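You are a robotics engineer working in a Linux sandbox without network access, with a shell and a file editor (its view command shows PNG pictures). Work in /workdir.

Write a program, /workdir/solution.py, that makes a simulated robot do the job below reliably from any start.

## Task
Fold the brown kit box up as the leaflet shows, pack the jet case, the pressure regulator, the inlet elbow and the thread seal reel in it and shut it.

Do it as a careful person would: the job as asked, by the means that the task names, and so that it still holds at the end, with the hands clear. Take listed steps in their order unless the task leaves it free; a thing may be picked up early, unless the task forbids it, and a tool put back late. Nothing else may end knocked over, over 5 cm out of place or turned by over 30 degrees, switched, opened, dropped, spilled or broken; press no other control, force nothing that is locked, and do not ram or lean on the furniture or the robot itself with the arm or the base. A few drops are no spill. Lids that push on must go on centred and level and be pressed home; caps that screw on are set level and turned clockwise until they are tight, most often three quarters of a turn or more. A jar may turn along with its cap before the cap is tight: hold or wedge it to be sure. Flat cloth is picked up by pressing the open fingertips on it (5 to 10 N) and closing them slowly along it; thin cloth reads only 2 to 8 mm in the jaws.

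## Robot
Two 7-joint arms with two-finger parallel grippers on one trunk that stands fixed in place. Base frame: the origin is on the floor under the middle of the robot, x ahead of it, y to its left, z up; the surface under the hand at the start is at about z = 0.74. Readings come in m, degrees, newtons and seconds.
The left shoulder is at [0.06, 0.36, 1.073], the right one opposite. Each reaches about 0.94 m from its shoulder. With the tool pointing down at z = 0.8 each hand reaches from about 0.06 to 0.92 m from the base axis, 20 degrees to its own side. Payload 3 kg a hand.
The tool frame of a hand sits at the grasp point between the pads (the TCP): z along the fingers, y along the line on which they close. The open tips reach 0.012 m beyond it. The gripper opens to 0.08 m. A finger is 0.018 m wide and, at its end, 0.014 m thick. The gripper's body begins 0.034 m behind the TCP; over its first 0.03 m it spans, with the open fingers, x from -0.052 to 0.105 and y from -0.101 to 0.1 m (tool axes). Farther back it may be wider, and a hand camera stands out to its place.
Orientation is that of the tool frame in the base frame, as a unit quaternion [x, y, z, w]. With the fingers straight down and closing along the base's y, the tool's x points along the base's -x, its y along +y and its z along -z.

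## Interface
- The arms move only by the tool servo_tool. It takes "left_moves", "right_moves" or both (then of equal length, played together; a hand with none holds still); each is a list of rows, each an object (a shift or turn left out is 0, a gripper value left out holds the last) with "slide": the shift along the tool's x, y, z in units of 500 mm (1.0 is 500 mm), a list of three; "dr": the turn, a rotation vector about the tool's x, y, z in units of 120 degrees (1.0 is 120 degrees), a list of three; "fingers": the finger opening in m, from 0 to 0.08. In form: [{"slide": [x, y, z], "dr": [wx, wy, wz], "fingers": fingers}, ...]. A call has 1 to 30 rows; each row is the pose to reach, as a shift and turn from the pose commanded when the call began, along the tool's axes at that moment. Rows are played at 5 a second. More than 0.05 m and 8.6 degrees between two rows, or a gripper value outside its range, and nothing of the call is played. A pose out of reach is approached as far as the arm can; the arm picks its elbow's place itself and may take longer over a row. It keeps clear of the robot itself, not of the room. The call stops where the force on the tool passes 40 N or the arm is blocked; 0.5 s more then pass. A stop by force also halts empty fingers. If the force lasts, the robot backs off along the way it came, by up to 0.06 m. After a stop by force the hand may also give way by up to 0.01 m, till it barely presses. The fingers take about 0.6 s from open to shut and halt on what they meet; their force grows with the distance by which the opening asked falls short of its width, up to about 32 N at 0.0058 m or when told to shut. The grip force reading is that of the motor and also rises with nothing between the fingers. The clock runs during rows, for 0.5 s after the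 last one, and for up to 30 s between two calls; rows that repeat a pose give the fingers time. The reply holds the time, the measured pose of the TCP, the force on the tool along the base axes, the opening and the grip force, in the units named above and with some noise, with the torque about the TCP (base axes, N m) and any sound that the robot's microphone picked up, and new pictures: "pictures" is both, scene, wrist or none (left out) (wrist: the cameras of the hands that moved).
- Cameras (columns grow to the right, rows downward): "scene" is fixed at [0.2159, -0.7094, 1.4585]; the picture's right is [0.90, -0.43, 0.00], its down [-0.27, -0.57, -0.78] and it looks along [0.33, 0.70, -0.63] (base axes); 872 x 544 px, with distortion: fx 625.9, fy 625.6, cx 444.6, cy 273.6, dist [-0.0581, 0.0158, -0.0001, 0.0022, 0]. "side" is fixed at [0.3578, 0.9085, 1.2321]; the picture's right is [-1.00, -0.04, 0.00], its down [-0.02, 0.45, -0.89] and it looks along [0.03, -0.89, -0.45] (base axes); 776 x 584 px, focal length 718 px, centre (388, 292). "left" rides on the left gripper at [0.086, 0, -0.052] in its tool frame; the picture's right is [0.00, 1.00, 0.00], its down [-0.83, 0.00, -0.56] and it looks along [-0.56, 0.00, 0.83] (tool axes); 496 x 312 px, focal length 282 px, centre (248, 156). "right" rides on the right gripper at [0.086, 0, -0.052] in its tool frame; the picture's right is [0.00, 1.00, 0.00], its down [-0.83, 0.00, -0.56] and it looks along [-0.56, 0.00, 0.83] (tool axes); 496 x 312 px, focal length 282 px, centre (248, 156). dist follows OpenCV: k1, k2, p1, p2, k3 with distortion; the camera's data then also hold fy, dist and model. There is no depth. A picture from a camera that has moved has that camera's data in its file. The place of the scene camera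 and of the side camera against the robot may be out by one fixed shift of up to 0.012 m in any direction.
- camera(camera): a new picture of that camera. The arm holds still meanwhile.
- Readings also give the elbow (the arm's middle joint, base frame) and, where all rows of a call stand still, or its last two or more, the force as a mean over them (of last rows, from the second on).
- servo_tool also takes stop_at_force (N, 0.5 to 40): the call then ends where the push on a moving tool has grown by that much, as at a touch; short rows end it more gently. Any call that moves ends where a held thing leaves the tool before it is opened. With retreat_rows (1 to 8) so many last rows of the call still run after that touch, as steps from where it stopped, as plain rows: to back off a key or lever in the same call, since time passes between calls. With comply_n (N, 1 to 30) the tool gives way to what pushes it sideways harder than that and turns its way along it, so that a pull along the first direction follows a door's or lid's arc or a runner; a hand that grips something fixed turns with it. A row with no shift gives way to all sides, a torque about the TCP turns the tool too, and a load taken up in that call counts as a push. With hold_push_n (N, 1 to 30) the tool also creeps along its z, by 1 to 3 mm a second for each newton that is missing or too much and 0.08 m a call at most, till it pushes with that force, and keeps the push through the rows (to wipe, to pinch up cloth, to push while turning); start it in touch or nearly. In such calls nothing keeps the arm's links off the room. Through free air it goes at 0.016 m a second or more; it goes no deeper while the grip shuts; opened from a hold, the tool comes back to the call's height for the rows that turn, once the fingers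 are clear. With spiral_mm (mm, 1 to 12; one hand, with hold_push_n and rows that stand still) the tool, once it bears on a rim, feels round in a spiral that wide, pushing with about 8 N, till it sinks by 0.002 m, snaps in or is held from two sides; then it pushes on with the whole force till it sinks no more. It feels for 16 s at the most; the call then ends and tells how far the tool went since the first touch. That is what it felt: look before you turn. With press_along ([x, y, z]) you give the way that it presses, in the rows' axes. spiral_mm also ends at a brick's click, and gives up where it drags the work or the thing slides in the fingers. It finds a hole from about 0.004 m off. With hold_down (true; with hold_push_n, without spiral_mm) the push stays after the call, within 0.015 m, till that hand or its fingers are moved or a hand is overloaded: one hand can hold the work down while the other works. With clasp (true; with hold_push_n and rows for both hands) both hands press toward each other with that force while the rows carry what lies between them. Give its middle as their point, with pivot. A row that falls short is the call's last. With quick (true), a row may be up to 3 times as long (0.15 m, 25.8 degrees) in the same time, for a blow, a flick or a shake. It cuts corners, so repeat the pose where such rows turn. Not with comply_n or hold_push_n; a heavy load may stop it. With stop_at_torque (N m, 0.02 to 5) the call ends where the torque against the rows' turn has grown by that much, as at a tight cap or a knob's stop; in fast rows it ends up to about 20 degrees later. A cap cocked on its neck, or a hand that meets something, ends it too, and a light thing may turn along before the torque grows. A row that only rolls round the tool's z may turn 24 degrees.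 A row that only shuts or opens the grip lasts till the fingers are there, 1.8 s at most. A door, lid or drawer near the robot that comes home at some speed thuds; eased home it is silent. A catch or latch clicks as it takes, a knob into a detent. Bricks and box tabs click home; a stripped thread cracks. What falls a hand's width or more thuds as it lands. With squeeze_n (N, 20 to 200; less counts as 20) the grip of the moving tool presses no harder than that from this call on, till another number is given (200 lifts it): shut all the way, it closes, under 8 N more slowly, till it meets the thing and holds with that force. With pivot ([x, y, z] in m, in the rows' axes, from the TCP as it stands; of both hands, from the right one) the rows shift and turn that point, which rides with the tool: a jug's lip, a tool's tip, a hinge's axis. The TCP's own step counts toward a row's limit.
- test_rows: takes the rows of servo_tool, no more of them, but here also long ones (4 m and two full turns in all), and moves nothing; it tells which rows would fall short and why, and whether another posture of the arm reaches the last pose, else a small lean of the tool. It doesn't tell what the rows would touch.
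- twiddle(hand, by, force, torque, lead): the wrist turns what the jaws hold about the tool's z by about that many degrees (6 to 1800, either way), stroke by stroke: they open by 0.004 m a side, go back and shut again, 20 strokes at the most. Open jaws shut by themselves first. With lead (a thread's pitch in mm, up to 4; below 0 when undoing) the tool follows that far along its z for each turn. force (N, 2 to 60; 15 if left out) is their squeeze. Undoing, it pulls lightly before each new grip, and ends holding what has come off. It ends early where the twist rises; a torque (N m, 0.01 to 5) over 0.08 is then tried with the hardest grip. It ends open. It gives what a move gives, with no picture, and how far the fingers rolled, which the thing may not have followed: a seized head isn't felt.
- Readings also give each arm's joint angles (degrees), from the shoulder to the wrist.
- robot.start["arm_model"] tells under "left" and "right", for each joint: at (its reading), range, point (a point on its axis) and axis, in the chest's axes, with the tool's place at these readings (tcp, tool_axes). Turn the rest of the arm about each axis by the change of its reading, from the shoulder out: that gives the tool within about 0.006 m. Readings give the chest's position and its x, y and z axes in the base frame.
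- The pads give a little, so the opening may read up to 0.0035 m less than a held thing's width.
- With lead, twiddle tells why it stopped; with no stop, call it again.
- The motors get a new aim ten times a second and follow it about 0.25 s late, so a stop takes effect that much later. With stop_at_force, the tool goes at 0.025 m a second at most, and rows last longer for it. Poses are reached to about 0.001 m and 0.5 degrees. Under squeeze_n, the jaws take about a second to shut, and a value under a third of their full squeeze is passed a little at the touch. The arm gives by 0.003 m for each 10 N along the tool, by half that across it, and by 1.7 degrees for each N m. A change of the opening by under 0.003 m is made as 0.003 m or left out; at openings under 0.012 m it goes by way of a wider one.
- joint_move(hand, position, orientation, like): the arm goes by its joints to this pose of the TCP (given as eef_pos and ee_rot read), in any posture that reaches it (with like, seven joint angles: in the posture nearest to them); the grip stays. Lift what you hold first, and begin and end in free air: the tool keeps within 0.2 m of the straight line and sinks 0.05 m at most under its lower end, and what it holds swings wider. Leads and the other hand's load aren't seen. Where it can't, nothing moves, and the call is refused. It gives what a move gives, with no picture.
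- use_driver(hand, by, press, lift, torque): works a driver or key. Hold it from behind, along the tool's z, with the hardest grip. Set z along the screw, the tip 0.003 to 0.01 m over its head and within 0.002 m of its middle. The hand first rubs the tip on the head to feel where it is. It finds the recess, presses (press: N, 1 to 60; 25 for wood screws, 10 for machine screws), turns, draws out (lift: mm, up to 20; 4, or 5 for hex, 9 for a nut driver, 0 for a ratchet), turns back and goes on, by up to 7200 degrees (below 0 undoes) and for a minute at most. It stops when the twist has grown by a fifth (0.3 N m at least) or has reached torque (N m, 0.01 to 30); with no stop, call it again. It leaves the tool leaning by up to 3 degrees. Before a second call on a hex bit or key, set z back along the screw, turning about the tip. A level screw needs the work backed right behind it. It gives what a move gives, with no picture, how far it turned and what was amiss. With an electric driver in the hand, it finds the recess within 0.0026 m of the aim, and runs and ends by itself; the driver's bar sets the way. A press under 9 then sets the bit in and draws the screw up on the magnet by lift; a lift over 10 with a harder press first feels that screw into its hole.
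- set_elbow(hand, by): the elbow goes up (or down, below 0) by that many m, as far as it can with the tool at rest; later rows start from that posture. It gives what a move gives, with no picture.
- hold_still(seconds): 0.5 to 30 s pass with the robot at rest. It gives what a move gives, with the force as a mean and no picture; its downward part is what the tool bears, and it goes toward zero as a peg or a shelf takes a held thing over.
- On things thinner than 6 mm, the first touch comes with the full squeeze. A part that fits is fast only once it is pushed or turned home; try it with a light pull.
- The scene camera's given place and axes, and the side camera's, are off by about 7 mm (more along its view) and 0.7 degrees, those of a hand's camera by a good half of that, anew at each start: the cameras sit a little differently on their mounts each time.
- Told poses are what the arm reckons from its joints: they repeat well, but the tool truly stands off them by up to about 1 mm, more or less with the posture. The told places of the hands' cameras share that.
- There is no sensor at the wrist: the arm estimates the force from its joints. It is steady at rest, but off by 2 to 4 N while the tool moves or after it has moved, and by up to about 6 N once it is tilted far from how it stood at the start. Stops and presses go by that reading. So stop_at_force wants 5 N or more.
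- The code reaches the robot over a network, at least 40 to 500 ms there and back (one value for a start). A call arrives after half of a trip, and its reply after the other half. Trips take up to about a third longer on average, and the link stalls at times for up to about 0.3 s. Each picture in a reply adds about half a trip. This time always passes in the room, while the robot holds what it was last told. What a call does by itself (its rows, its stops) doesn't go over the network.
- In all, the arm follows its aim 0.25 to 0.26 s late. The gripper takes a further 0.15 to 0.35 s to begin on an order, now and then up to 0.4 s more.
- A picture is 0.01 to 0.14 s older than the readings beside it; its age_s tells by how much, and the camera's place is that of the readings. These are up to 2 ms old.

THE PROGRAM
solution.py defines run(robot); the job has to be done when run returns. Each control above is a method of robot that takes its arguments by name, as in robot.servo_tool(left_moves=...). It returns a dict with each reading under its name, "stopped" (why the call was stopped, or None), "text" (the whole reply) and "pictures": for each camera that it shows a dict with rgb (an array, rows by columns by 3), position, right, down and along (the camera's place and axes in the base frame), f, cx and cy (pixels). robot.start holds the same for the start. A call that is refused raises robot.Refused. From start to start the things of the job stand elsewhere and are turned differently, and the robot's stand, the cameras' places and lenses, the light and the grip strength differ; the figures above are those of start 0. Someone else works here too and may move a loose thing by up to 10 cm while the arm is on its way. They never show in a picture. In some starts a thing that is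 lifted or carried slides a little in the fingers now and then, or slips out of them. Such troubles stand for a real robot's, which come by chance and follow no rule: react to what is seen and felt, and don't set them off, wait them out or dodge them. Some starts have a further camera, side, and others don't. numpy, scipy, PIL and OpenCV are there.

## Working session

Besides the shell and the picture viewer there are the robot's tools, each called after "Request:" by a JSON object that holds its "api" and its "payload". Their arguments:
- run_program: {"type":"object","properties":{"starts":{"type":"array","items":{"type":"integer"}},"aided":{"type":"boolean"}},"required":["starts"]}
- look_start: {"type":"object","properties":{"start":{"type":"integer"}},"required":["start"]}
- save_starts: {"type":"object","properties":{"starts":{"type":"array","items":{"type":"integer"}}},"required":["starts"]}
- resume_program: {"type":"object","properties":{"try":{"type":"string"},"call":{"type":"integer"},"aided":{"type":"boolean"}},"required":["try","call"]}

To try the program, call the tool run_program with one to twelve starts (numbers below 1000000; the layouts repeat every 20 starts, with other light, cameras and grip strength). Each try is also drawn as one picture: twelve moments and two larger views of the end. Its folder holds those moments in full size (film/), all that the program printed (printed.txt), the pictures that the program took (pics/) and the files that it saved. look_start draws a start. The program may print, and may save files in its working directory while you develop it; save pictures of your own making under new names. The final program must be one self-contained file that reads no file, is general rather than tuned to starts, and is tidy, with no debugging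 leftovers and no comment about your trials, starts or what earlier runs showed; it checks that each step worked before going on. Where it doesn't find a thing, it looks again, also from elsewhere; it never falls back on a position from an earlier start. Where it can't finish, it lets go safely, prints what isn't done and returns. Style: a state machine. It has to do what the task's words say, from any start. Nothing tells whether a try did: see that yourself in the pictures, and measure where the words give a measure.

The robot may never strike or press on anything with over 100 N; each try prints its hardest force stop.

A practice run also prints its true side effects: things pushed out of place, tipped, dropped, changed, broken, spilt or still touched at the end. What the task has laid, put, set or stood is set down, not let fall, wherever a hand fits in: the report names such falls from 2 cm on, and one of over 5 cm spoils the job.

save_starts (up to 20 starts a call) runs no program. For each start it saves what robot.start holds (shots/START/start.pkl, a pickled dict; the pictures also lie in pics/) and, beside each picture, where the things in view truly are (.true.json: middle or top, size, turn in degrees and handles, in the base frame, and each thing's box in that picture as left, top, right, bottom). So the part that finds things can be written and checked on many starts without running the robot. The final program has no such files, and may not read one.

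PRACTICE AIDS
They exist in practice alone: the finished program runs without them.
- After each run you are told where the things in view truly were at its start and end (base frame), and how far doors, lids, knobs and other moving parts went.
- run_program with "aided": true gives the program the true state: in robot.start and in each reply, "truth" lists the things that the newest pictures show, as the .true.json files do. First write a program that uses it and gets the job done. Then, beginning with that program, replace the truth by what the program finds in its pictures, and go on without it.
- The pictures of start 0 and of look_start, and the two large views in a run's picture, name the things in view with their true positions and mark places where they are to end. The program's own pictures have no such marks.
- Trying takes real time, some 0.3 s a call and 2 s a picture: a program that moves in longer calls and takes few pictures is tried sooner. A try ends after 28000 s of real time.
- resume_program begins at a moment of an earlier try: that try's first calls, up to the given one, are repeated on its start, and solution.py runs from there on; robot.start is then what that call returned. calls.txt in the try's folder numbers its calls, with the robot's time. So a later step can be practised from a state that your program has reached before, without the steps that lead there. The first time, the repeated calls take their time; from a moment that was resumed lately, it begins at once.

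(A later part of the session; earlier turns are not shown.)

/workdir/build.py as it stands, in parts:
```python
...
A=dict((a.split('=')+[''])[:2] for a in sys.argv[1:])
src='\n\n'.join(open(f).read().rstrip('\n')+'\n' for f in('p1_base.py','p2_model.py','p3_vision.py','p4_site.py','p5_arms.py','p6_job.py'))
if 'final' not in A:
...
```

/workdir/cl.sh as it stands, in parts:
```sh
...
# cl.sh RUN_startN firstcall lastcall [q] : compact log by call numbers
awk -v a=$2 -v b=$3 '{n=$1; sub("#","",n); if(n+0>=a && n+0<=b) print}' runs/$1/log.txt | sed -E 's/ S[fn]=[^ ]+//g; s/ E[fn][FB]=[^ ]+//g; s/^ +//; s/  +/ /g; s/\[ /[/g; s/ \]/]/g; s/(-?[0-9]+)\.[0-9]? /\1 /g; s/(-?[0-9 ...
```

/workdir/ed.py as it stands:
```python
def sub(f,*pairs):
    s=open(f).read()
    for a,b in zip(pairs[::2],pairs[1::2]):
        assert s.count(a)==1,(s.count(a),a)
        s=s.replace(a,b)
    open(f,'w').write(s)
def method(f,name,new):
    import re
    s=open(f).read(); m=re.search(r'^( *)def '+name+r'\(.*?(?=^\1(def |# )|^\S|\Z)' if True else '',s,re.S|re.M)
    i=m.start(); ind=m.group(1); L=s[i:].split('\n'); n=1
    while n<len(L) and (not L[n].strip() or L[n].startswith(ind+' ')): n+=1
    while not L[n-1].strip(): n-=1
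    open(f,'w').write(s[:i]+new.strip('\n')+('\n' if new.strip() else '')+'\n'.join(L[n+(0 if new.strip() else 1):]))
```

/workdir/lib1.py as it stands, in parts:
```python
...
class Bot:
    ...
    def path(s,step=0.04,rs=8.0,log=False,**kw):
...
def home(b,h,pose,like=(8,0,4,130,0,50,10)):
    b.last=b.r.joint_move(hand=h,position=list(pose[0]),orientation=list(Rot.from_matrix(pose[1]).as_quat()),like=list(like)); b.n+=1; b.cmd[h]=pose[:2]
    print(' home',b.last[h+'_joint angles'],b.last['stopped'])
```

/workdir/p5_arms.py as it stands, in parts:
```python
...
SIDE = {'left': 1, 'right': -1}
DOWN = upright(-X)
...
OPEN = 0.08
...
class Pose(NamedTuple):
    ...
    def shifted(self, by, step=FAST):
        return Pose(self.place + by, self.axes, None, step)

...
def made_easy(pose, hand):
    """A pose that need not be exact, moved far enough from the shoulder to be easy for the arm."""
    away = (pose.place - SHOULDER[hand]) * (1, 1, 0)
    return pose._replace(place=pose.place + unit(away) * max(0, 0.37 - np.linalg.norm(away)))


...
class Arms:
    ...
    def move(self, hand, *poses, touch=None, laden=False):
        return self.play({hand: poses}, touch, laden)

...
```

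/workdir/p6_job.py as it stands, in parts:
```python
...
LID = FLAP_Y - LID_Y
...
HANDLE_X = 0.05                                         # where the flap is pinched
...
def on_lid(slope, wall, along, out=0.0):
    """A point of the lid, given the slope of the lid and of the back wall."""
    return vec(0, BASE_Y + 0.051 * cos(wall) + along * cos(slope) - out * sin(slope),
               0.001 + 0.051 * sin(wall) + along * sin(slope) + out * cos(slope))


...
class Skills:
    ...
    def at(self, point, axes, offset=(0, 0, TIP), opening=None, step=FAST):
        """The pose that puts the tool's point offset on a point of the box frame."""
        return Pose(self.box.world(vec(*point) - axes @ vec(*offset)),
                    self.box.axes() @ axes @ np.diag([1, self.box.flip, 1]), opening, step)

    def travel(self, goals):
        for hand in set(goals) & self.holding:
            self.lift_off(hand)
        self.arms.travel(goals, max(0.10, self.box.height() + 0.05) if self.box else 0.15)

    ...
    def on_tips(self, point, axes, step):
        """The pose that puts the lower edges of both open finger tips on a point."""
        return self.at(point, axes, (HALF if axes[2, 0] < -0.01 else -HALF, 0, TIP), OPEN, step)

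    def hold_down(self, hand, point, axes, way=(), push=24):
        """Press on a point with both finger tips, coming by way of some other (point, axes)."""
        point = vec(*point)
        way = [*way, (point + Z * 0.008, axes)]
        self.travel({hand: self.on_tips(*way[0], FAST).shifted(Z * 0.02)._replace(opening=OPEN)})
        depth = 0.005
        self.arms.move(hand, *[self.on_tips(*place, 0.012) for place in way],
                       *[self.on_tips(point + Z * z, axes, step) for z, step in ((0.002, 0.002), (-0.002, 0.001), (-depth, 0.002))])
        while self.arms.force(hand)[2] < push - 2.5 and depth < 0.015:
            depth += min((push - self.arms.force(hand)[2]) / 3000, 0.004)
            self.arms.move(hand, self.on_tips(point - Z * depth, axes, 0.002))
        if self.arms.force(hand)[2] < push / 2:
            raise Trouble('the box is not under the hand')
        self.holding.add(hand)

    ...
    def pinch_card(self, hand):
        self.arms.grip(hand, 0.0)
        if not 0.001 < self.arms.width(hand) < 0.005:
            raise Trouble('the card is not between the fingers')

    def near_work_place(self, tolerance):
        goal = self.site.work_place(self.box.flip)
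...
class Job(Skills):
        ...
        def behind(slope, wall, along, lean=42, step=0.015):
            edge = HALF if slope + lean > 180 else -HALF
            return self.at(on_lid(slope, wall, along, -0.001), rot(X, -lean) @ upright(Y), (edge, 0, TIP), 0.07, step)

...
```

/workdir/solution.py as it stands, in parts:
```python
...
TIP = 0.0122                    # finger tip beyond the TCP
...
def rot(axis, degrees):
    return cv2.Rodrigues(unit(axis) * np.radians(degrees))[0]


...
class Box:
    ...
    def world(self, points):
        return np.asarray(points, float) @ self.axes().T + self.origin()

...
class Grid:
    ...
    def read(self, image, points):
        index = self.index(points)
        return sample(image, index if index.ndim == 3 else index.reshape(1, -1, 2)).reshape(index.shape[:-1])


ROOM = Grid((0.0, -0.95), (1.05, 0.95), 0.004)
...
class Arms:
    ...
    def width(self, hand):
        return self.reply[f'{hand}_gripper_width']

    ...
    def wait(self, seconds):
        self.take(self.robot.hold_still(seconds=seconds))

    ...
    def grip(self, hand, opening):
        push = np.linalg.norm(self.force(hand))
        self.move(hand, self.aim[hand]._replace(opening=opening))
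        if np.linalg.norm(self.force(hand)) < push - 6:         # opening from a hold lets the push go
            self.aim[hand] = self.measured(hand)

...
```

```bash
cd /workdir && cat p1_base.py p3_vision.py && sed -n 1,110p p4_site.py && sed -n 134,200p p4_site.py
```

```text
"""Fold the brown kit box as its leaflet shows, pack the four parts and shut it.

The job is a state machine (class Job).  The box is tracked as a hinged model whose outline is
matched to the hand cameras' pictures.  Box frame: origin in the middle of the base on the table,
y toward the lid, x toward the side that is farther from the robot, z up.
"""
import re
from typing import NamedTuple

import cv2
import numpy as np
from scipy.spatial.transform import Rotation

X, Y, Z = np.eye(3)
TABLE = 0.74                    # height of the table top
TIP = 0.0122                    # finger tip beyond the TCP
HALF = 0.0088                   # half the width of a finger
CARD = 0.002                    # thickness of the card
HANDS = ('left', 'right')


class Trouble(Exception):
    """A step did not come out as it should."""


class OutOfReach(Trouble):
    """An arm could not follow its path."""


def vec(*values):
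    return np.array(values, float)


def unit(v):
    return np.asarray(v, float) / np.linalg.norm(v)


def rot(axis, degrees):
    return cv2.Rodrigues(unit(axis) * np.radians(degrees))[0]


def cos(degrees):
    return np.cos(np.radians(degrees))


def sin(degrees):
    return np.sin(np.radians(degrees))


def wrap(degrees, period=360):
    return (degrees + period / 2) % period - period / 2


def turn_between(a, b):
    return np.degrees(Rotation.from_matrix(a.T @ b).as_rotvec())


def upright(camera_side):
    """Tool axes with the fingers straight down and the camera toward camera_side."""
    x = unit(camera_side)
    return np.column_stack([x, np.cross(-Z, x), -Z])


# ---------------------------------------------------------------- pictures

CAMERA_PLACE = vec(0.086, 0, -0.052)                            # a hand camera in its tool frame
CAMERA_AXES = np.array([(0, 1, 0), (-0.83, 0, -0.56), (-0.56, 0, 0.83)]).T
MOUNT_ERROR = [0.003, 0.003, 0.006, 0.006, 0.006, 0.006]       # m and rad, in the camera's axes


class View:
    """One picture of a hand camera.  mounts holds the measured error of each camera's mount."""

    def __init__(self, picture, hand, mounts, opening):
        self.hand, self.mounts = hand, mounts
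        self.told_place = np.array(picture['position'], float)
        self.told_axes = np.column_stack([picture[k] for k in ('right', 'down', 'along')])
        self.focal = vec(picture['f'], picture.get('fy', picture['f']))
        self.middle = vec(picture['cx'], picture['cy']) - 0.5
        self.dist = picture.get('dist')
        self.rgb = cv2.GaussianBlur(np.asarray(picture['rgb'], np.float32), (0, 0), 0.6)
        self.shape = self.rgb.shape[:2]
        red, green, blue = np.moveaxis(self.rgb + 1, 2, 0)
        self.warmth = np.log(red / green)
        self.yellow = np.log(green / blue)
        self.table = (self.warmth < -0.33) & (self.yellow > -0.03)
        self.card = (self.warmth > 0.04) & (self.warmth < 0.62) & (self.yellow > 0.1) & (self.yellow < 0.8)
        self.contrast = red - 0.8 * green
        self.clear = self.past_fingers(opening)

    def past_fingers(self, opening):
        """Mask of the pixels that the hand's own fingers leave free."""
        mask = np.ones(self.shape, np.uint8)
        for s in (1, -1):
            corners = np.array([(x, s * (opening / 2 + y), z) for z, wide, thick in ((0.016, 0.012, 0.018), (-0.025, 0.017, 0.035))
                                for x in (-wide, wide) for y in (-0.005, thick)])
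            local = (corners - CAMERA_PLACE) @ CAMERA_AXES
            cv2.fillConvexPoly(mask, cv2.convexHull(np.int32(local[:, :2] / local[:, 2:] * self.focal + self.middle)), 0)
        return mask.astype(bool)

    def camera(self, mount=None):
        mount = self.mounts[self.hand] if mount is None else mount
        return self.told_place + self.told_axes @ mount[:3], self.told_axes @ cv2.Rodrigues(mount[3:])[0]

    def project(self, points, mount=None):
        """Pixels of base-frame points, and how far in front of the camera they are."""
        place, axes = self.camera(mount)
        local = (points - place) @ axes
        flat = local[..., :2] / np.maximum(local[..., 2:], 0.005)
        if self.dist is not None:
            k1, k2, p1, p2, k3 = self.dist
            x, y = np.moveaxis(flat, -1, 0)
            r2 = np.minimum(x * x + y * y, 2.0)
            k = 1 + r2 * (k1 + r2 * (k2 + r2 * k3))
            flat = np.stack([x * k + 2 * p1 * x * y + p2 * (r2 + 2 * x * x),
                             y * k + 2 * p2 * x * y + p1 * (r2 + 2 * y * y)], -1)
        return flat * self.focal + self.middle, local[..., 2]

    def ground(self):
        """Where each pixel's ray meets the plane of the table top."""
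        place, axes = self.camera()
        flat = (np.stack(np.indices(self.shape)[::-1], -1) - self.middle) / self.focal
        rays = flat @ axes[:, :2].T + axes[:, 2]
        return place + rays * (TABLE - place[2]) / np.minimum(rays[..., 2:], -0.01)

    def silhouette(self, box):
        """Mask of the pixels that the box would cover."""
        place, axes = self.camera()
        mask = np.zeros(self.shape, np.uint8)
        for slab in box.slabs().values():
            faces = [clip_behind(face, place + 0.02 * axes[:, 2], axes[:, 2]) for face in slab]
            corners = np.vstack(faces)
            if len(corners) >= 3:
                hull = cv2.convexHull(np.int32(self.project(corners)[0] * 16))
                cv2.fillConvexPoly(mask, hull, 1, shift=4)
        return mask


def clip_behind(polygon, point, normal):
    """The part of a polygon that lies in front of a plane."""
    ahead = (polygon - point) @ normal
    if ahead.min() >= 0:
        return polygon
    kept = []
    for a, b, da, db in zip(polygon, np.roll(polygon, -1, axis=0), ahead, np.roll(ahead, -1)):
        if da >= 0:
            kept.append(a)
        if da * db < 0:
            kept.append(a + (b - a) * da / (da - db))
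    return np.array(kept).reshape(-1, 3)


def sample(image, pixels, outside=0.0):
    pixels = np.float32(pixels)
    return cv2.remap(np.float32(image), pixels[..., 0], pixels[..., 1], cv2.INTER_LINEAR, borderValue=outside)


def match_outline(view, box, reach, unknown=()):
    """Pair points of the model's outline with card-to-table edges up to reach metres away.

    Returns, for each panel: flat points, edge pixels, edge normals, metres per pixel."""
    mask = view.silhouette(box)
    matches = {}
    for name, (axes, shift) in box.frames().items():
        rim = RIMS[name]
        flat = np.stack([np.concatenate([rim, np.full(rim.shape[:2] + (1,), z)], -1) for z in (0, CARD)], 1)
        pixels, depth = view.project(flat @ axes.T + shift)
        along = pixels[:, 0, 1] - pixels[:, 0, 0]
        normal = along[:, ::-1] * (1, -1) / (np.linalg.norm(along, axis=1, keepdims=True) + 1e-9)
        rows = np.tile(np.arange(len(rim)), 2)
        normal = np.vstack([normal, -normal])
        face = np.argmax(np.einsum('nfk,nk->nf', pixels[rows, :, 0], normal), axis=1)
        flat, pixels, depth = flat[rows, face, 0], pixels[rows, face, 0], depth[rows, face, 0]
        probe = sample(mask, pixels[:, None] + normal[:, None] * vec(-3.5, -1.5, 2, 4)[:, None], 0.5)
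        keep = (probe[:, :2].min(1) > 0.6) & (probe[:, 2:].max(1) < 0.4) & (depth > 0.04)
        if not keep.any() or hangs_on(name, unknown):
            continue
        flat, pixels, normal, scale = flat[keep], pixels[keep], normal[keep], depth[keep] / view.focal[0]
        span = int(reach / scale.min()) + 6
        steps = np.arange(-span, span + 1)
        line = pixels[:, None] + normal[:, None] * steps[:, None]
        contrast, card, table = (sample(image, line) for image in (view.contrast, view.card, view.table))
        before, after = contrast[:, 4:-5], contrast[:, 5:-4]
        edge = ((before > 0) & (after <= 0) & (np.maximum(card[:, :-9], card[:, 2:-7]) > 0.5)
                & (np.minimum(table[:, 7:-2], table[:, 9:]) > 0.5))
        offset = steps[4:-5] + before / np.maximum(before - after, 1e-6)
        distance = np.where(edge, np.abs(offset), np.inf)
        best = np.argmin(distance, axis=1)
        rows = np.arange(len(best))
        found = distance[rows, best] <= reach / scale + 1
        if found.any():
            seen = pixels + normal * offset[rows, best][:, None]
            matches[name] = (flat[found], seen[found], normal[found], scale[found])
    return matches


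def fit_box(views, box, slack, reaches=(0.012, 0.006, 0.003, 0.002), calibrate=(), unknown=()):
    """Adjust the entries of box.state named in slack (name: expected error) to the pictures.

    The mounts of the hands in calibrate are adjusted along with them; panels that hang on an unknown
    crease are left out.  Returns the box and the number of edge points that agree."""
    names = list(slack)
    mounts = views[0].mounts
    spread = np.concatenate([list(slack.values())] + [MOUNT_ERROR for _ in calibrate])
    prior = np.concatenate([[box.state[n] for n in names]] + [np.zeros(6) for _ in calibrate])
    values = np.concatenate([prior[:len(names)]] + [mounts[hand] for hand in calibrate])

    def unpack(v):
        own = dict(zip(calibrate, v[len(names):].reshape(-1, 6)))
        return box.but(dict(zip(names, v))), own

    def misfit(v):
        model, own = unpack(v)
        frames = model.frames()
        parts = [np.zeros(0)]
        for view, found in zip(views, matches):
            if found:
                points = np.vstack([m[0] @ frames[n][0].T + frames[n][1] for n, m in found.items()])
                seen, normal, scale = (np.concatenate([m[k] for m in found.values()]) for k in (1, 2, 3))
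                gap = np.sum((view.project(points, own.get(view.hand))[0] - seen) * normal, axis=1)
                parts.append(gap * scale / np.hypot(0.0005, 0.6 * scale))
        return np.concatenate(parts)

    for reach in reaches:
        matches = [match_outline(view, unpack(values)[0], reach, unknown) for view in views]
        for _ in range(3):
            gaps = misfit(values)
            slopes = np.column_stack([(misfit(values + step) - gaps) / 0.01 for step in np.diag(spread * 0.01)])
            weights = 0.2 / (1 + (gaps / max(1.5, reach / 0.002)) ** 2) ** 2
            normal = slopes.T @ (slopes * weights[:, None]) + np.eye(len(values))
            pull = slopes.T @ (weights * gaps) + (values - prior) / spread
            values = values - spread * np.linalg.solve(normal, pull)
        mounts.update(unpack(values)[1])
    return unpack(values)[0], int(np.sum(np.abs(misfit(values)) < 2))


def angles(name, low, high):
    return [{name: float(angle)} for angle in range(low, high + 1, 3)]


def likeliest(views, box, candidates, site):
    """The change of crease angles that explains the pictures best; of equally good ones, the smallest."""
    shapes = [box.but(changes) for changes in candidates]
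    costs = vec(*[sum(abs(angle - box.state[name]) for name, angle in changes.items()) / 2 for changes in candidates])
    for view in views:
        bare = site.is_bare(view.ground())      # elsewhere, other things may have the colour of the card
        for_card, against_card = view.card * np.where(bare, 1.0, 0.3), np.where(bare, view.table, ~view.card)
        for k, shape in enumerate(shapes):
            costs[k] += np.where(view.silhouette(shape), against_card, for_card)[view.clear].sum()
    return shapes[np.argmin(costs)]


def share_of_table(views, box):
    """The share of the model's silhouette in which the pictures show bare table."""
    masks = [(cv2.erode(view.silhouette(box), np.ones((5, 5))) > 0) & view.clear for view in views]
    return sum(view.table[mask].sum() for view, mask in zip(views, masks)) / max(1, sum(m.sum() for m in masks))


# ---------------------------------------------------------------- the table, the leaflet and the parts

class Grid:
    """A level raster: rows along the base's x, columns along its y."""

    def __init__(self, low, high, cell):
        self.low, self.cell = vec(*low), cell
        self.points = np.stack(np.meshgrid(*[np.arange(a, b, cell) for a, b in zip(low, high)], indexing='ij'), -1)
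        self.shape = self.points.shape[:2]

    def pixels(self, view, height):
        points = np.concatenate([self.points, np.full(self.shape + (1,), TABLE + height)], -1)
        return view.project(points)[0]

    def index(self, points):
        """(column, row) of points, as OpenCV counts."""
        return ((np.asarray(points)[..., :2] - self.low) / self.cell)[..., ::-1]

    def paint(self, polygons):
        mask = np.zeros(self.shape, np.uint8)
        for polygon in polygons:
            cv2.fillPoly(mask, [np.int32(self.index(polygon) * 16)], 1, shift=4)
        return mask

    def distance_to(self, mask):
        return cv2.distanceTransform(np.uint8(mask == 0), cv2.DIST_L2, 5) * self.cell

    def read(self, image, points):
        index = self.index(points)
        return sample(image, index if index.ndim == 3 else index.reshape(1, -1, 2)).reshape(index.shape[:-1])


ROOM = Grid((0.0, -0.95), (1.05, 0.95), 0.004)


def footprint(box):
    return [face for slab in box.slabs().values() for face in slab]


def rectangle(x0, x1, y0, y1):
    return np.array([(x0, y0, 0), (x1, y0, 0), (x1, y1, 0), (x0, y1, 0)], float)


def best_match(score, grid, outlines, band):
    """Slide each outline (polygons about the origin) over score; returns (merit, index, place)."""
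    reach = max(np.abs(polygon[:, :2]).max() for outline in outlines for polygon in outline) + band
    half = int(reach / grid.cell) + 1
    stencil = Grid((-half * grid.cell,) * 2, ((half + 0.5) * grid.cell,) * 2, grid.cell)
    padded = cv2.copyMakeBorder(np.float32(score), half, half, half, half, cv2.BORDER_CONSTANT, value=0)
    best = (-np.inf, 0, None)
    for index, outline in enumerate(outlines):
        inside = stencil.paint(outline)
        around = (stencil.distance_to(inside) < band) & (inside == 0)
        template = np.float32(inside / inside.sum() - around / around.sum()) / 2
        _, merit, _, (column, row) = cv2.minMaxLoc(cv2.matchTemplate(padded, template, cv2.TM_CCORR))
        if merit > best[0]:
            best = (merit, index, grid.points[row, column])
    return best


def search_box(views, shapes):
    """Look for the box anywhere on the table; shapes are its possible flips and turns."""
    score, seen = np.zeros(ROOM.shape), np.full(ROOM.shape, 1e-6)
    for view in views:
        pixels = ROOM.pixels(view, 0.3 * shapes[0].height())
        score += sample(view.clear * np.where(view.card, 1.0, np.where(view.table, -1.0, -0.4)), pixels)
        seen += sample(view.clear, pixels)
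    shapes = [shape.but({'x': 0, 'y': 0}) for shape in shapes]
    merit, index, (x, y) = best_match(score / seen, ROOM, [footprint(shape) for shape in shapes], 0.03)
    if merit < 0.45:
        raise Trouble('the box is not to be seen')
    return shapes[index].but({'x': x, 'y': y})


def large_patches(mask, area):
    """The connected patches of a mask of the room that cover more than that many square metres."""
    _, labels, stats, _ = cv2.connectedComponentsWithStats(cv2.morphologyEx(np.uint8(mask), cv2.MORPH_OPEN, np.ones((3, 3))))
    return np.uint8(np.isin(labels, 1 + np.flatnonzero(stats[1:, cv2.CC_STAT_AREA] * ROOM.cell ** 2 > area)))


class Site:
    """Where the table top and the leaflet's stand are."""

    def __init__(self, views, box):
        green = np.any([sample(view.table & view.clear, ROOM.pixels(view, 0)) > 0.5 for view in views], 0)
        hull = cv2.convexHull(cv2.findNonZero(large_patches(green, 0.08)))
        top = cv2.fillConvexPoly(np.zeros(ROOM.shape, np.uint8), hull, 1)
        self.to_edge = ROOM.distance_to(top == 0)
        seen = np.any([sample(view.clear, ROOM.pixels(view, 0)) > 0.5 for view in views], 0)
        taken = (self.to_edge > 0.012) & seen & ~green & (ROOM.distance_to(ROOM.paint(footprint(box))) > 0.008)
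        self.to_stand = ROOM.distance_to(large_patches(taken, 0.01))

    def is_bare(self, points):
        return (ROOM.read(self.to_edge, points) > 0.008) & (ROOM.read(self.to_stand, points) > 0.008)

    def work_place(self, flip):
        """The pose in which both hands can work all round the box."""
        shape = Box(0, -0.06 * flip, 0, flip)
        rim = np.vstack([np.linspace((x, -0.2, 0), (x, 0.33, 0), 40) for x in (-0.15, 0.15)])
        best = None
        for x in np.arange(0.38, 0.553, 0.004):
            points = shape.but({'x': x}).world(rim)
            cost = (abs(x - 0.54) + 30 * max(0, 0.065 - ROOM.read(self.to_stand, points).min())
                    + 6 * max(0, 0.015 - ROOM.read(self.to_edge - ROOM.distance_to(self.to_edge > 0), points).min()))
            if best is None or cost < best[0]:
                best = (cost, x)
        return shape.but({'x': best[1]})


def disc(radius):


def foreign(view, box):
    """Mask of the pixels that show neither the table nor the box's card."""
    own = cv2.dilate(view.silhouette(box), np.ones((7, 7))) > 0
    card = view.card & own
    if card.sum() > 200:
        warmth, yellow = np.median(view.warmth[card]), np.median(view.yellow[card])
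        card = own & (np.abs(view.warmth - warmth) < 0.09) & (np.abs(view.yellow - yellow) < 0.22)
    dim = view.rgb.max(2) < 0.3 * np.median(view.rgb.max(2))
    return (view.warmth > -0.25) & ~card & ~(dim & own) & view.clear


def name_by_colour(warmth, yellow):
    if np.mean((warmth > 0.5) & (yellow < 0.2 * warmth)) > 0.1:
        return 'pressure regulator'
    if np.mean((yellow > 0.55) & (yellow > 2 * warmth)) > 0.3:
        return 'thread seal reel'
    if np.mean((warmth > 0.33) & (yellow < 1.3 * warmth)) > 0.12:
        return 'jet case'
    if np.mean(yellow > 0.15) > 0.4:
        return 'inlet elbow'
    return None


def match_part(kind, points):
    """How well a kind's outline covers a blob's points, and its place and turn then."""
    patch = Grid((-0.06, -0.06), (0.06, 0.06), 0.001)
    outside = patch.distance_to(patch.paint(kind.outline))
    centre = patch.points[outside == 0].mean(0)
    best = (np.inf, None, None)
    for turn in np.arange(0.0, kind.period, 2):
        axes = rot(Z, turn)[:2, :2]
        place = points.mean(0) - axes @ centre
        stray = np.sqrt(np.mean(patch.read(outside, np.clip((points - place) @ axes, -0.058, 0.058)) ** 2))
        if stray < best[0]:
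            best = (stray, place, turn)
    return best


def find_parts(view, box, site, grid):
    """name: (misfit, place, turn) of each part that a picture shows within grid."""
    height = 0.011
    pixels = grid.pixels(view, height)
    clear = sample(view.clear, pixels) > 0.99
    odd = np.uint8((sample(foreign(view, box), pixels) > 0.5) & site.is_bare(grid.points))
    odd = cv2.morphologyEx(odd, cv2.MORPH_OPEN, np.ones((2 * round(0.0028 / grid.cell) + 1,) * 2))
    warmth, yellow = sample(view.warmth, pixels), sample(view.yellow, pixels)
    camera = view.camera()[0]
    found = {}
    for contour in cv2.findContours(odd, cv2.RETR_EXTERNAL, cv2.CHAIN_APPROX_NONE)[0]:
        blob = cv2.fillPoly(np.zeros_like(odd), [contour], 1)
        whole = clear[cv2.dilate(blob, np.ones((3, 3))) > 0].all()
        blob = blob > 0
        name = name_by_colour(warmth[blob], yellow[blob])
        if name and whole and 0.5 < blob.sum() * grid.cell ** 2 / PARTS[name].area < 2.0:
            misfit, place, turn = match_part(PARTS[name], grid.points[blob])
            place = place + (camera[:2] - place) * (PARTS[name].seen_at - height) / (camera[2] - TABLE - height)
            if misfit < found.get(name, (0.006,))[0]:
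                found[name] = (misfit, place, turn)
    return found
```

```bash
cd /workdir && cat runs/0[78]*/log.txt | grep TROUBLE | sed -E 's/^#[0-9]+ t[0-9]+ TROUBLE //; s/\[.*//; s/row [0-9]+/row/; s/\((left|right) hand\)//; s/\(the readings.*//' | cut -c1-90 | sort | uniq -c | sort -rn | head -50; python3 -m pyflakes --version 2>&1 | head -1
```

```text
     29 front_wall the front wall does not come up 
     11 pack stopped in row : the held thing left the tool; the commanded pose is now the measured
      6 roll_over the tabs have not clicked home 
      6 roll_over the box is not under the hand 
      5 pack the thread seal reel cannot be found 
      5 pack the box is not where it was 
      5 clear stopped in row : the held thing left the tool; the commanded pose is now the measure
      4 roll_over stopped in row : the force on the tool passed its limit at 40 N 
      4 pack the inlet elbow cannot be found 
      4 pack right hand out of reach, approached as far as the arm can: row (row 12: joint 2, 4 at
      4 ears the card is not between the fingers 
      3 shut stopped in row : the force on the tool passed its limit at 40 N 
      3 roll_over the inner wall does not close on the ears 
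      3 pack the thread seal reel is not between the fingers 
      3 near_side a side does not stay up 
      2 pack the pressure regulator is not between the fingers 
      2 pack the jet case is not between the fingers 
      2 front_wall stopped in row : the force on the tool passed its limit at 40 N 
      2 clear the inlet elbow is not between the fingers 
      1 wings a panel does not come off the table 
      1 shut left hand out of reach, approached as far as the arm can: row (row 1: joint 1, 6 at i
      1 roll_over test 
      1 raise_lid stopped in row : the force on the tool passed its limit at 40 N 
      1 pack the jet case is not in its place 
      1 pack the inlet elbow is not in its place 
      1 pack right hand out of reach, approached as far as the arm can: row (row 7: joint 4 at its
      1 pack right hand out of reach, approached as far as the arm can: row (row 12: joint 4 at it
      1 flap the card is not between the fingers 
      1 clear a finger met something by the thread seal reel 
      1 back_wall stopped in row : the force on the tool passed its limit at 40 N 
python3.13: No module named pyflakes
```

```bash
cd /workdir && for f in runs/0[78]*/log.txt; do grep -B2 "TROUBLE \(pack\|clear\) stopped.*held thing" $f | grep -v "txt" | sed -E 's/^ +//; s/ q\[.*//; s/TROUBLE (pack|clear) stopped in (row [0-9]+).*/\1 \2/' | tr '\n' ' ' | sed "s|^|$(dirname $f | cut -c6-) |" | grep . | cut -c1-200; done
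```

```text
070_start11 #26 t37 s l [ 55.4 495.7  52. ] F[-0.6 -0.5 -0.1] w10.8 #26 t37 clear row 8 
072_start23 #405 t705 s l [ 80.5 412.8  52.9] F[-1.4  0.9 -0.8] w0.0 #405 t705 pack row 8 
072_start29 #402 t802 s r [  86.6 -239.7   52.9] F[-1.6  0.1  1.3] w0.0 #402 t802 pack row 7 
076_start42 #47 t66 s l [-172.6  419.6   51.6] F[-1.1  1.2 -0.5] w0.0 #47 t66 clear row 5 -- #430 t784 s r [   6.4 -197.1   52.2] F[-1.   1.3 -0.4] w21.7 #430 t784 pack row 15 
078_start46 #26 t31 s r [-128.7 -349.6   49.6] F[ 1.4  0.  -1.3] w0.0 #26 t31 clear row 1 -- #56 t73 s r [ -50.4 -296.5   51.7] F[ 0.7 -0.3  0.7] w0.0 #56 t73 clear row 5 -- #449 t787 s r [ -14.  -259
078_start48 #383 t686 s r [ -14.4 -107.7   88.7] F[-1.1 -1.5 -0.6] w25.4 #383 t686 pack row 19 
085_start30 #37 t59 s r [-232.4 -287.1   47.3] F[-0.5 -1.   0.8] w0.0 #37 t59 clear row 1 
085_start43 #408 t741 s r [   0.  -150.    63.5] F[-0.8  0.8  0. ] w0.0 #408 t741 pack row 11 
085_start55 #408 t764 s r [  -0.8 -150.9   58.6] F[ 0.9  0.7 -0.4] w25.1 #408 t764 pack row 15 -- #430 t799 s r [   0.1 -149.5   85.1] F[ 1.3 -0.2 -0.6] w0.0 #430 t799 pack row 6 
085_start56 #627 t1126 s r [   0.5 -150.1   84.4] F[ 1.5  0.4 -0.8] w0.0 #627 t1126 pack row 13 -- #659 t1178 s r [  -2.1 -331.7   52.5] F[ 0.8  0.2 -0.1] w21.3 #659 t1178 pack row 6 
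086_start102 #530 t882 s l [  0.7 419.7  63.3] F[ 0.2 -0.8 -0.4] w0.0 #530 t882 pack row 15 
```

```bash
cd /workdir && cat > tmp/e.py <<'EOF'
from ed import *
sub('p6_job.py', """        self.arms.grip(hand, 0.0)
        if not 0.001 < self.arms.width(hand) < 0.005:
""", """        self.arms.grip(hand, 0.0)
        if self.arms.width(hand) >= 0.005:
            self.arms.wait(1.0)         # the gripper may be late
        if not 0.001 < self.arms.width(hand) < 0.005:
""")
EOF
python3 -c "import sys; sys.path.insert(0,'.'); exec(open('tmp/e.py').read())" && python3 build.py final && python3 - <<'EOF'
import ast,re,collections
src=open('/workdir/solution.py').read(); t=ast.parse(src)
words=collections.Counter(re.findall(r'[A-Za-z_]\w*',src))
for n in ast.walk(t):
    if isinstance(n,(ast.FunctionDef,ast.ClassDef)) and words[n.name]<2: print('unused def',n.name)
    if isinstance(n,ast.Name) and isinstance(n.ctx,ast.Store) and words[n.id]<2: print('unused name',n.id,n.lineno)
    if isinstance(n,ast.Attribute) and isinstance(n.ctx,ast.Store) and words[n.attr]<2: print('unused attr',n.attr,n.lineno)
for f in ast.walk(t):
    if isinstance(f,ast.FunctionDef):
        loads={n.id for n in ast.walk(f) if isinstance(n,ast.Name) and isinstance(n.ctx,ast.Load)}
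        for n in ast.walk(f):
            if isinstance(n,ast.Name) and isinstance(n.ctx,ast.Store) and n.id not in loads and n.id!='_': print('unused local',f.name,n.id)
        for a in f.args.args:
            if a.arg not in loads and a.arg!='self': print('unused arg',f.name,a.arg)
print(len(src.splitlines()),'lines; longest',max(map(len,src.splitlines())), sum(len(l)>125 for l in src.splitlines()))
for i,l in enumerate(src.splitlines(),1):
    if len(l)>125: print(i,len(l))
EOF
grep -n "#" solution.py | grep -v "^[0-9]*:# ---" | sed -E 's/^([0-9]+):.*#/\1 #/' | cut -c1-130; grep -n "open(\|truth\|import" solution.py
```

```text
1597 lines; longest 136 8
207 131
711 127
918 132
1082 130
1194 127
1315 129
1380 128
1505 136
15 # height of the table top
16 # finger tip beyond the TCP
17 # half the width of a finger
18 # thickness of the card
66 # creases, measured on the flat blank
178 # a hand camera in its tool frame
180 # m and rad, in the camera's axes
358 # elsewhere, other things may have the colour of the card
485 # polygons, seen from above
487 # height at which that outline shows
488 # degrees after which it looks the same
489 # between the fingers
490 # (point, direction in which the fingers close), in the outline's frame
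491 # its place in the box
492 # there the fingers close along the box's x, else along its y
571 # metres per row in free air
577 # of the TCP
579 # None leaves the fingers as they are
580 # metres per row on the way there
669 # Card that slides off the fingers ends the call and lets the other hand's push go: take both up again.
707 # opening from a hold lets the push go
763 # how far a loose box may be from where it was
764 # a hand that holds down and leans out of the way
772 # where the flap is pinched
780 # height of the finger tips over a part's foot
781 # how high a part is carried over the table and over the box
813 # name: (place, turn)
815 # (hand, part, pose in which it was picked)
817 # the hands that press the box down
818 # the shapes that the front wall and the inner wall may have
819 # the creases that the present step may leave at any angle
853 # looking
905 # holding down
935 # folding
1017 # Near the crease the open fingers take the ear in at any angle, and meet its face, not its edge.
1098 # the grip shifts the box a little, which would jam a hand that holds it
1110 # Holding the flap open spares the lid's crease, so that it is the back wall's that gives.
1138 # the gripper may be late
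1158 # the parts
1388 # The upper finger passes over an inner wall that has been rolled before, and catches it later.
1395 # from here on the box has to follow the fingers
1407 # the wall is where the fingers hold it
1459 # only an upright hand fits into the box
1504 # A lid that has been shut before is pushed at its hinge, or its wings would land on the ears.
1521 # a lid that has sprung open is held till its creases have eased
1530 # from behind, the lid's edge shows against the table
1547 # a hand that holds the box down goes last
7:import re
8:from typing import NamedTuple
10:import cv2
11:import numpy as np
12:from scipy.spatial.transform import Rotation
```

```bash
cd /workdir && awk 'length>125{print NR": "$0}' solution.py
```

```text
207:             corners = np.array([(x, s * (opening / 2 + y), z) for z, wide, thick in ((0.016, 0.012, 0.018), (-0.025, 0.017, 0.035))
711:         """Back out along the fingers, go across with the TCP at least height above the table, and down to each hand's goal."""
918:                        *[self.on_tips(point + Z * z, axes, step) for z, step in ((0.002, 0.002), (-0.002, 0.001), (-depth, 0.002))])
1082:         return self.at(on_lid(slope, slope, LID + stretch) + lean @ Z * out + X * HANDLE_X, lean @ DOWN, (0, 0, 0), opening, 0.02)
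1194:                     + 10 * max(0, 0.02 - ROOM.read(to_box, fingers).min()) + 10 * max(0, 0.01 - ROOM.read(to_box, body).min()))
1315:             self.travel({hand: made_easy(Pose(self.box.world((x, y, height + TIP)), rot(Z, yaw * SIDE[hand]) @ DOWN, OPEN), hand)
1380:         """One finger stands the front wall up, the other rolls the inner wall over the ears; the palm presses the tabs home."""
1505:             way = [behind(20, 20, 0.06).shifted(Z * 0.017), *[behind(wall + 45, wall, 0.014, step=0.008) for wall in range(50, 91, 10)],
```

```bash
cd /workdir && cat > tmp/e.py <<'EOF'
from ed import *
sub('p3_vision.py', """        for s in (1, -1):
            corners = np.array([(x, s * (opening / 2 + y), z) for z, wide, thick in ((0.016, 0.012, 0.018), (-0.025, 0.017, 0.035))
""", """        sections = ((0.016, 0.012, 0.018), (-0.025, 0.017, 0.035))
        for s in (1, -1):
            corners = np.array([(x, s * (opening / 2 + y), z) for z, wide, thick in sections
""")
sub('p5_arms.py', "Back out along the fingers, go across with the TCP at least height above the table, and down to each hand's goal.",
    "Back out along the fingers, cross at least height above the table, and go down to each hand's goal.")
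sub('p6_job.py', """        self.arms.move(hand, *[self.on_tips(*place, 0.012) for place in way],
                       *[self.on_tips(point + Z * z, axes, step) for z, step in ((0.002, 0.002), (-0.002, 0.001), (-depth, 0.002))])
""", """        landing = ((0.002, 0.002), (-0.002, 0.001), (-depth, 0.002))
        self.arms.move(hand, *[self.on_tips(*place, 0.012) for place in way],
                       *[self.on_tips(point + Z * z, axes, step) for z, step in landing])
""", """        return self.at(on_lid(slope, slope, LID + stretch) + lean @ Z * out + X * HANDLE_X, lean @ DOWN, (0, 0, 0), opening, 0.02)
""", """        point = on_lid(slope, slope, LID + stretch) + lean @ Z * out + X * HANDLE_X
        return self.at(point, lean @ DOWN, (0, 0, 0), opening, 0.02)
""", """                    + 10 * max(0, 0.02 - ROOM.read(to_box, fingers).min()) + 10 * max(0, 0.01 - ROOM.read(to_box, body).min()))
""", """                    + 10 * max(0, 0.02 - ROOM.read(to_box, fingers).min())
                    + 10 * max(0, 0.01 - ROOM.read(to_box, body).min()))
""", """            self.travel({hand: made_easy(Pose(self.box.world((x, y, height + TIP)), rot(Z, yaw * SIDE[hand]) @ DOWN, OPEN), hand)
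                         for hand, y in ((self.front, -0.14), (self.back, 0.26))})
""", """            poses = {hand: Pose(self.box.world((x, y, height + TIP)), rot(Z, yaw * SIDE[hand]) @ DOWN, OPEN)
                     for hand, y in ((self.front, -0.14), (self.back, 0.26))}
            self.travel({hand: made_easy(pose, hand) for hand, pose in poses.items()})
""", "One finger stands the front wall up, the other rolls the inner wall over the ears; the palm presses the tabs home.",
"One finger stands the front wall up, the other rolls the inner wall in; the palm presses the tabs home.",
"""            way = [behind(20, 20, 0.06).shifted(Z * 0.017), *[behind(wall + 45, wall, 0.014, step=0.008) for wall in range(50, 91, 10)],
""", """            way = [behind(20, 20, 0.06).shifted(Z * 0.017),
                   *[behind(wall + 45, wall, 0.014, step=0.008) for wall in range(50, 91, 10)],
""")
EOF
python3 -c "import sys; sys.path.insert(0,'.'); exec(open('tmp/e.py').read())" && python3 build.py max=5 && (timeout 500 python3 mock.py 5 | tail -2 | cut -c1-200) && python3 build.py final && cp solution.py tmp/final_v1.py && md5sum solution.py && tail -5 solution.py
```

```text
The box is folded, packed and shut.
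time 1057.5000000000018 pics 92
7cf83161a4d68f194a93ea126d54eced  solution.py
IN_PLACE = list(STEPS)[list(STEPS).index('far_side'):list(STEPS).index('shut')]


def run(robot):
    Job(robot).run()
```

Request:
{"api": "run_program", "payload": {"starts": [112,113,114,115,116,117,118,119,120,121,122,123]}}

```text
start 112: the program ran to its end; ended at 1076 s after 501 calls; force stops 0; side effects: none; picture: runs/087_start112/film.png
truly, at the start (base frame, m): brown kit box middle [0.515, -0.04, 0.741], turned 21.0 degrees; jet case middle [0.528, -0.348, 0.75], turned -160.0 degrees; brown kit box inside top [0.514, -0.038, 0.742], turned 21.0 degrees; pressure regulator middle [0.638, -0.358, 0.751], turned 165.0 degrees; inlet elbow middle [0.447, 0.483, 0.75], turned -104.0 degrees; thread seal reel middle [0.704, 0.37, 0.749], turned -82.0 degrees; brown kit box inner wall middle [0.571, -0.189, 0.741], turned to -0.0 degrees (shut 90.0, open 0.0); brown kit box wall top middle [0.561, -0.163, 0.741], turned to -0.0 degrees (shut 90.0, open 0.0); brown kit box front wall middle [0.551, -0.137, 0.741], turned to -0.0 degrees (shut 90.0, open 0.0); brown kit box right front ear middle [0.665, -0.095, 0.741], turned to -0.0 degrees (shut 90.0, open 0.0); brown kit box left front ear middle [0.438, -0.18, 0.741], turned to -0.0 degrees (shut 90.0, open 0.0); brown kit box right lid wing middle [0.547, 0.192, 0.741], turned to 0.0 degrees (shut 90.0, open 0.0); brown kit box right side middle [0.629, 0.003, 0.741], turned to 0.0 degrees (shut 90.0, open 0.0); brown kit box left side middle [0.401, -0.082, 0.741], turned to 0.0 degrees (shut 90.0, open 0.0); brown kit box right back ear middle [0.592, 0.099, 0.741], turned to 0.0 degrees (shut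 90.0, open 0.0); brown kit box lid middle [0.444, 0.15, 0.741], turned to -0.0 degrees (shut 90.0, open 0.0)
truly, at the end (base frame, m): brown kit box middle [0.548, -0.055, 0.741], turned 3.0 degrees; jet case middle [0.503, -0.079, 0.752], turned -178.0 degrees; brown kit box inside top [0.548, -0.054, 0.742], turned 3.0 degrees; pressure regulator middle [0.592, -0.073, 0.753], turned -177.0 degrees; inlet elbow middle [0.506, -0.021, 0.753], turned -175.0 degrees; thread seal reel middle [0.582, -0.017, 0.751], turned -139.0 degrees; brown kit box wall top middle [0.551, -0.131, 0.792], turned to 90.4 degrees (shut 90.0, open 0.0); brown kit box left front ear middle [0.484, -0.134, 0.766], turned to 89.6 degrees (shut 90.0, open 0.0); brown kit box front wall middle [0.551, -0.133, 0.767], turned to 89.4 degrees (shut 90.0, open 0.0); brown kit box inner wall middle [0.551, -0.127, 0.767], turned to 88.8 degrees (shut 90.0, open 0.0); brown kit box lid flap middle [0.551, -0.123, 0.769], turned to 86.6 degrees (shut 90.0, open 0.0); brown kit box right front ear middle [0.618, -0.127, 0.766], turned to 89.6 degrees (shut 90.0, open 0.0)
truly, parts that move: brown kit box inner wall turns from 90 (shut) to 0 (open) degrees: -0 at the start, -0 to 108.5 on the way, 88.8 at the end; brown kit box wall top turns from 90 (shut) to 0 (open) degrees: -0 at the start, -0 to 98.3 on the way, 90.4 at the end; brown kit box front wall turns from 90 (shut) to 0 (open) degrees: -0 at the start, -0.2 to 89.9 on the way, 89.4 at the end; brown kit box right front ear turns from 90 (shut) to 0 (open) degrees: -0 at the start, -66.3 to 155.9 on the way, 89.6 at the end; brown kit box left front ear turns from 90 (shut) to 0 (open) degrees: -0 at the start, -73.2 to 156.3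 on the way, 89.6 at the end; brown kit box right lid wing turns from 90 (shut) to 0 (open) degrees: 0 at the start, 0 to 170.8 on the way, 98 at the end; brown kit box right side turns from 90 (shut) to 0 (open) degrees: 0 at the start, 0 to 161.7 on the way, 90.4 at the end; brown kit box left side turns from 90 (shut) to 0 (open) degrees: 0 at the start, 0 to 163 on the way, 89.8 at the end
The box is folded, packed and shut.

start 113: the program ran to its end; ended at 977 s after 555 calls; force stops 0; side effects: none; picture: runs/087_start113/film.png
truly, at the start (base frame, m): brown kit box middle [0.565, -0.047, 0.741], turned 10.0 degrees; jet case middle [0.357, -0.238, 0.75], turned 70.0 degrees; brown kit box inside top [0.565, -0.045, 0.742], turned 10.0 degrees; pressure regulator middle [0.691, -0.398, 0.751], turned 170.0 degrees; inlet elbow middle [0.355, 0.31, 0.75], turned 160.0 degrees; thread seal reel middle [0.546, 0.339, 0.749], turned 58.0 degrees; brown kit box lid middle [0.53, 0.153, 0.741], turned to 0.0 degrees (shut 90.0, open 0.0); brown kit box lid flap middle [0.513, 0.246, 0.741], turned to 0.0 degrees (shut 90.0, open 0.0); brown kit box left lid wing middle [0.419, 0.137, 0.741], turned to 0.0 degrees (shut 90.0, open 0.0); brown kit box back wall middle [0.547, 0.055, 0.741], turned to -0.0 degrees (shut 90.0, open 0.0); brown kit box right lid wing middle [0.639, 0.175, 0.741], turned to 0.0 degrees (shut 90.0, open 0.0); brown kit box inner wall middle [0.593, -0.204, 0.741], turned to -0.0 degrees (shut 90.0, open 0.0); brown kit box wall top middle [0.588, -0.176, 0.741], turned to -0.0 degrees (shut 90.0, open 0.0); brown kit box front wall middle [0.583, -0.149, 0.741], turned to -0.0 degrees (shut 90.0,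 open 0.0); brown kit box left back ear middle [0.427, 0.033, 0.741], turned to 0.0 degrees (shut 90.0, open 0.0); brown kit box left front ear middle [0.463, -0.171, 0.741], turned to -0.0 degrees (shut 90.0, open 0.0)
truly, at the end (base frame, m): brown kit box middle [0.516, -0.061, 0.741], turned 0.0 degrees; jet case middle [0.47, -0.083, 0.752], turned 0.0 degrees; brown kit box inside top [0.516, -0.06, 0.742], turned 0.0 degrees; pressure regulator middle [0.559, -0.083, 0.753], turned -180.0 degrees; inlet elbow middle [0.476, -0.024, 0.753], turned 89.0 degrees; thread seal reel middle [0.553, -0.024, 0.751], turned 27.0 degrees; brown kit box wall top middle [0.516, -0.137, 0.792], turned to 90.7 degrees (shut 90.0, open 0.0); brown kit box front wall middle [0.516, -0.14, 0.767], turned to 89.4 degrees (shut 90.0, open 0.0); brown kit box left front ear middle [0.449, -0.137, 0.767], turned to 89.6 degrees (shut 90.0, open 0.0); brown kit box lid flap middle [0.516, -0.129, 0.772], turned to 87.8 degrees (shut 90.0, open 0.0); brown kit box inner wall middle [0.516, -0.133, 0.767], turned to 88.5 degrees (shut 90.0, open 0.0); brown kit box right front ear middle [0.583, -0.137, 0.766], turned to 89.6 degrees (shut 90.0, open 0.0); brown kit box lid middle [0.516, -0.055, 0.792], turned to 91.9 degrees (shut 90.0, open 0.0)
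truly, parts that move: brown kit box lid turns from 90 (shut) to 0 (open) degrees: 0 at the start, -4.4 to 91.9 on the way, 91.9 at the end; brown kit box lid flap turns from 90 (shut) to 0 (open) degrees: 0 at the start, -0.2 to 110.6 on the way, 87.8 at the end; brown kit box left lid wing turns from 90 (shut) to 0 (open) degrees: 0 at the start, 0 to 171.6 on the way, 97 at the end; brown kit box back wall turns from 90 (shut) to 0 (open) degrees: -0 at the start, -1.2 to 90.5 on the way, 87.5 at the end; brown kit box right lid wing turns from 90 (shut) to 0 (open) degrees: 0 at the start, 0 to 168.8 on the way, 94.8 at the end; brown kit box inner wall turns from 90 (shut) to 0 (open) degrees: -0 at the start, -0 to 108.7 on the way, 88.5 at the end; brown kit box wall top turns from 90 (shut) to 0 (open) degrees: -0 at the start, -0 to 98.1 on the way, 90.7 at the end; brown kit box front wall turns from 90 (shut) to 0 (open) degrees: -0 at the start, -0.2 to 90.5 on the way, 89.4 at the end
packing: stopped in row 7 (left hand): the held thing left the tool; the commanded pose is now the measured one
packing: stopped in row 4 (left hand): the held thing left the tool; the commanded pose is now the measured one
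The box is folded, packed and shut.

start 114: the program ran to its end; ended at 1032 s after 507 calls; force stops 0; side effects: none; picture: runs/087_start114/film.png
truly, at the start (base frame, m): brown kit box middle [0.578, -0.192, 0.741], turned 19.0 degrees; jet case middle [0.452, -0.441, 0.75], turned 110.0 degrees; brown kit box inside top [0.577, -0.19, 0.742], turned 19.0 degrees; pressure regulator middle [0.715, -0.462, 0.751], turned 143.0 degrees; inlet elbow middle [0.508, 0.286, 0.75], turned 84.0 degrees; thread seal reel middle [0.57, 0.185, 0.749], turned 36.0 degrees; brown kit box right lid wing middle [0.616, 0.039, 0.741], turned to 0.0 degrees (shut 90.0, open 0.0); brown kit box lid middle [0.511, 0.0, 0.741], turned to 0.0 degrees (shut 90.0, open 0.0); brown kit box left front ear middle [0.497, -0.33, 0.741], turned to -0.0 degrees (shut 90.0, open 0.0); brown kit box lid flap middle [0.48, 0.089, 0.741], turned to 0.0 degrees (shut 90.0, open 0.0); brown kit box left side middle [0.463, -0.232, 0.741], turned to 0.0 degrees (shut 90.0, open 0.0); brown kit box right back ear middle [0.659, -0.055, 0.741], turned to 0.0 degrees (shut 90.0, open 0.0); brown kit box back wall middle [0.544, -0.094, 0.741], turned to -0.0 degrees (shut 90.0, open 0.0); brown kit box front wall middle [0.612, -0.29, 0.741], turned to -0.0 degrees (shut 90.0, open 0.0); brown kit box left lid wing middle [0.405, -0.034, 0.741], turned to 0.0 degrees (shut 90.0, open 0.0); brown kit box wall top middle [0.621, -0.316, 0.741], turned to -0.0 degrees (shut 90.0, open 0.0)
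truly, at the end (base frame, m): brown kit box middle [0.539, -0.056, 0.741], turned 0.0 degrees; jet case middle [0.493, -0.078, 0.752], turned 0.0 degrees; brown kit box inside top [0.539, -0.055, 0.742], turned 0.0 degrees; pressure regulator middle [0.58, -0.076, 0.753], turned -180.0 degrees; inlet elbow middle [0.498, -0.02, 0.753], turned 0.0 degrees; thread seal reel middle [0.575, -0.017, 0.751], turned 6.0 degrees; brown kit box wall top middle [0.539, -0.132, 0.792], turned to 92.7 degrees (shut 90.0, open 0.0); brown kit box left front ear middle [0.472, -0.132, 0.766], turned to 89.6 degrees (shut 90.0, open 0.0); brown kit box front wall middle [0.539, -0.134, 0.767], turned to 89.5 degrees (shut 90.0, open 0.0); brown kit box lid flap middle [0.539, -0.124, 0.771], turned to 87.4 degrees (shut 90.0, open 0.0); brown kit box inner wall middle [0.539, -0.128, 0.767], turned to 86.4 degrees (shut 90.0, open 0.0); brown kit box right front ear middle [0.606, -0.131, 0.766], turned to 89.6 degrees (shut 90.0, open 0.0); brown kit box lid middle [0.539, -0.05, 0.792], turned to 92.3 degrees (shut 90.0, open 0.0)
truly, parts that move: brown kit box right lid wing turns from 90 (shut) to 0 (open) degrees: 0 at the start, 0 to 170.1 on the way, 97.5 at the end; brown kit box lid turns from 90 (shut) to 0 (open) degrees: 0 at the start, -4.4 to 92.3 on the way, 92.3 at the end; brown kit box left front ear turns from 90 (shut) to 0 (open) degrees: -0 at the start, -62.5 to 156.3 on the way, 89.6 at the end; brown kit box lid flap turns from 90 (shut) to 0 (open) degrees: 0 at the start, -0.2 to 104.6 on the way, 87.4 at the end; brown kit box left side turns from 90 (shut) to 0 (open) degrees: 0 at the start, 0 to 160.5 on the way, 90.1 at the end; brown kit box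 right back ear turns from 90 (shut) to 0 (open) degrees: 0 at the start, -58.2 to 155.6 on the way, 89.5 at the end; brown kit box back wall turns from 90 (shut) to 0 (open) degrees: -0 at the start, -0.8 to 90.5 on the way, 87.6 at the end; brown kit box front wall turns from 90 (shut) to 0 (open) degrees: -0 at the start, -0.2 to 90.2 on the way, 89.5 at the end
The box is folded, packed and shut.

start 115: the program ran to its end; ended at 1050 s after 493 calls; force stops 0; side effects: none; picture: runs/087_start115/film.png
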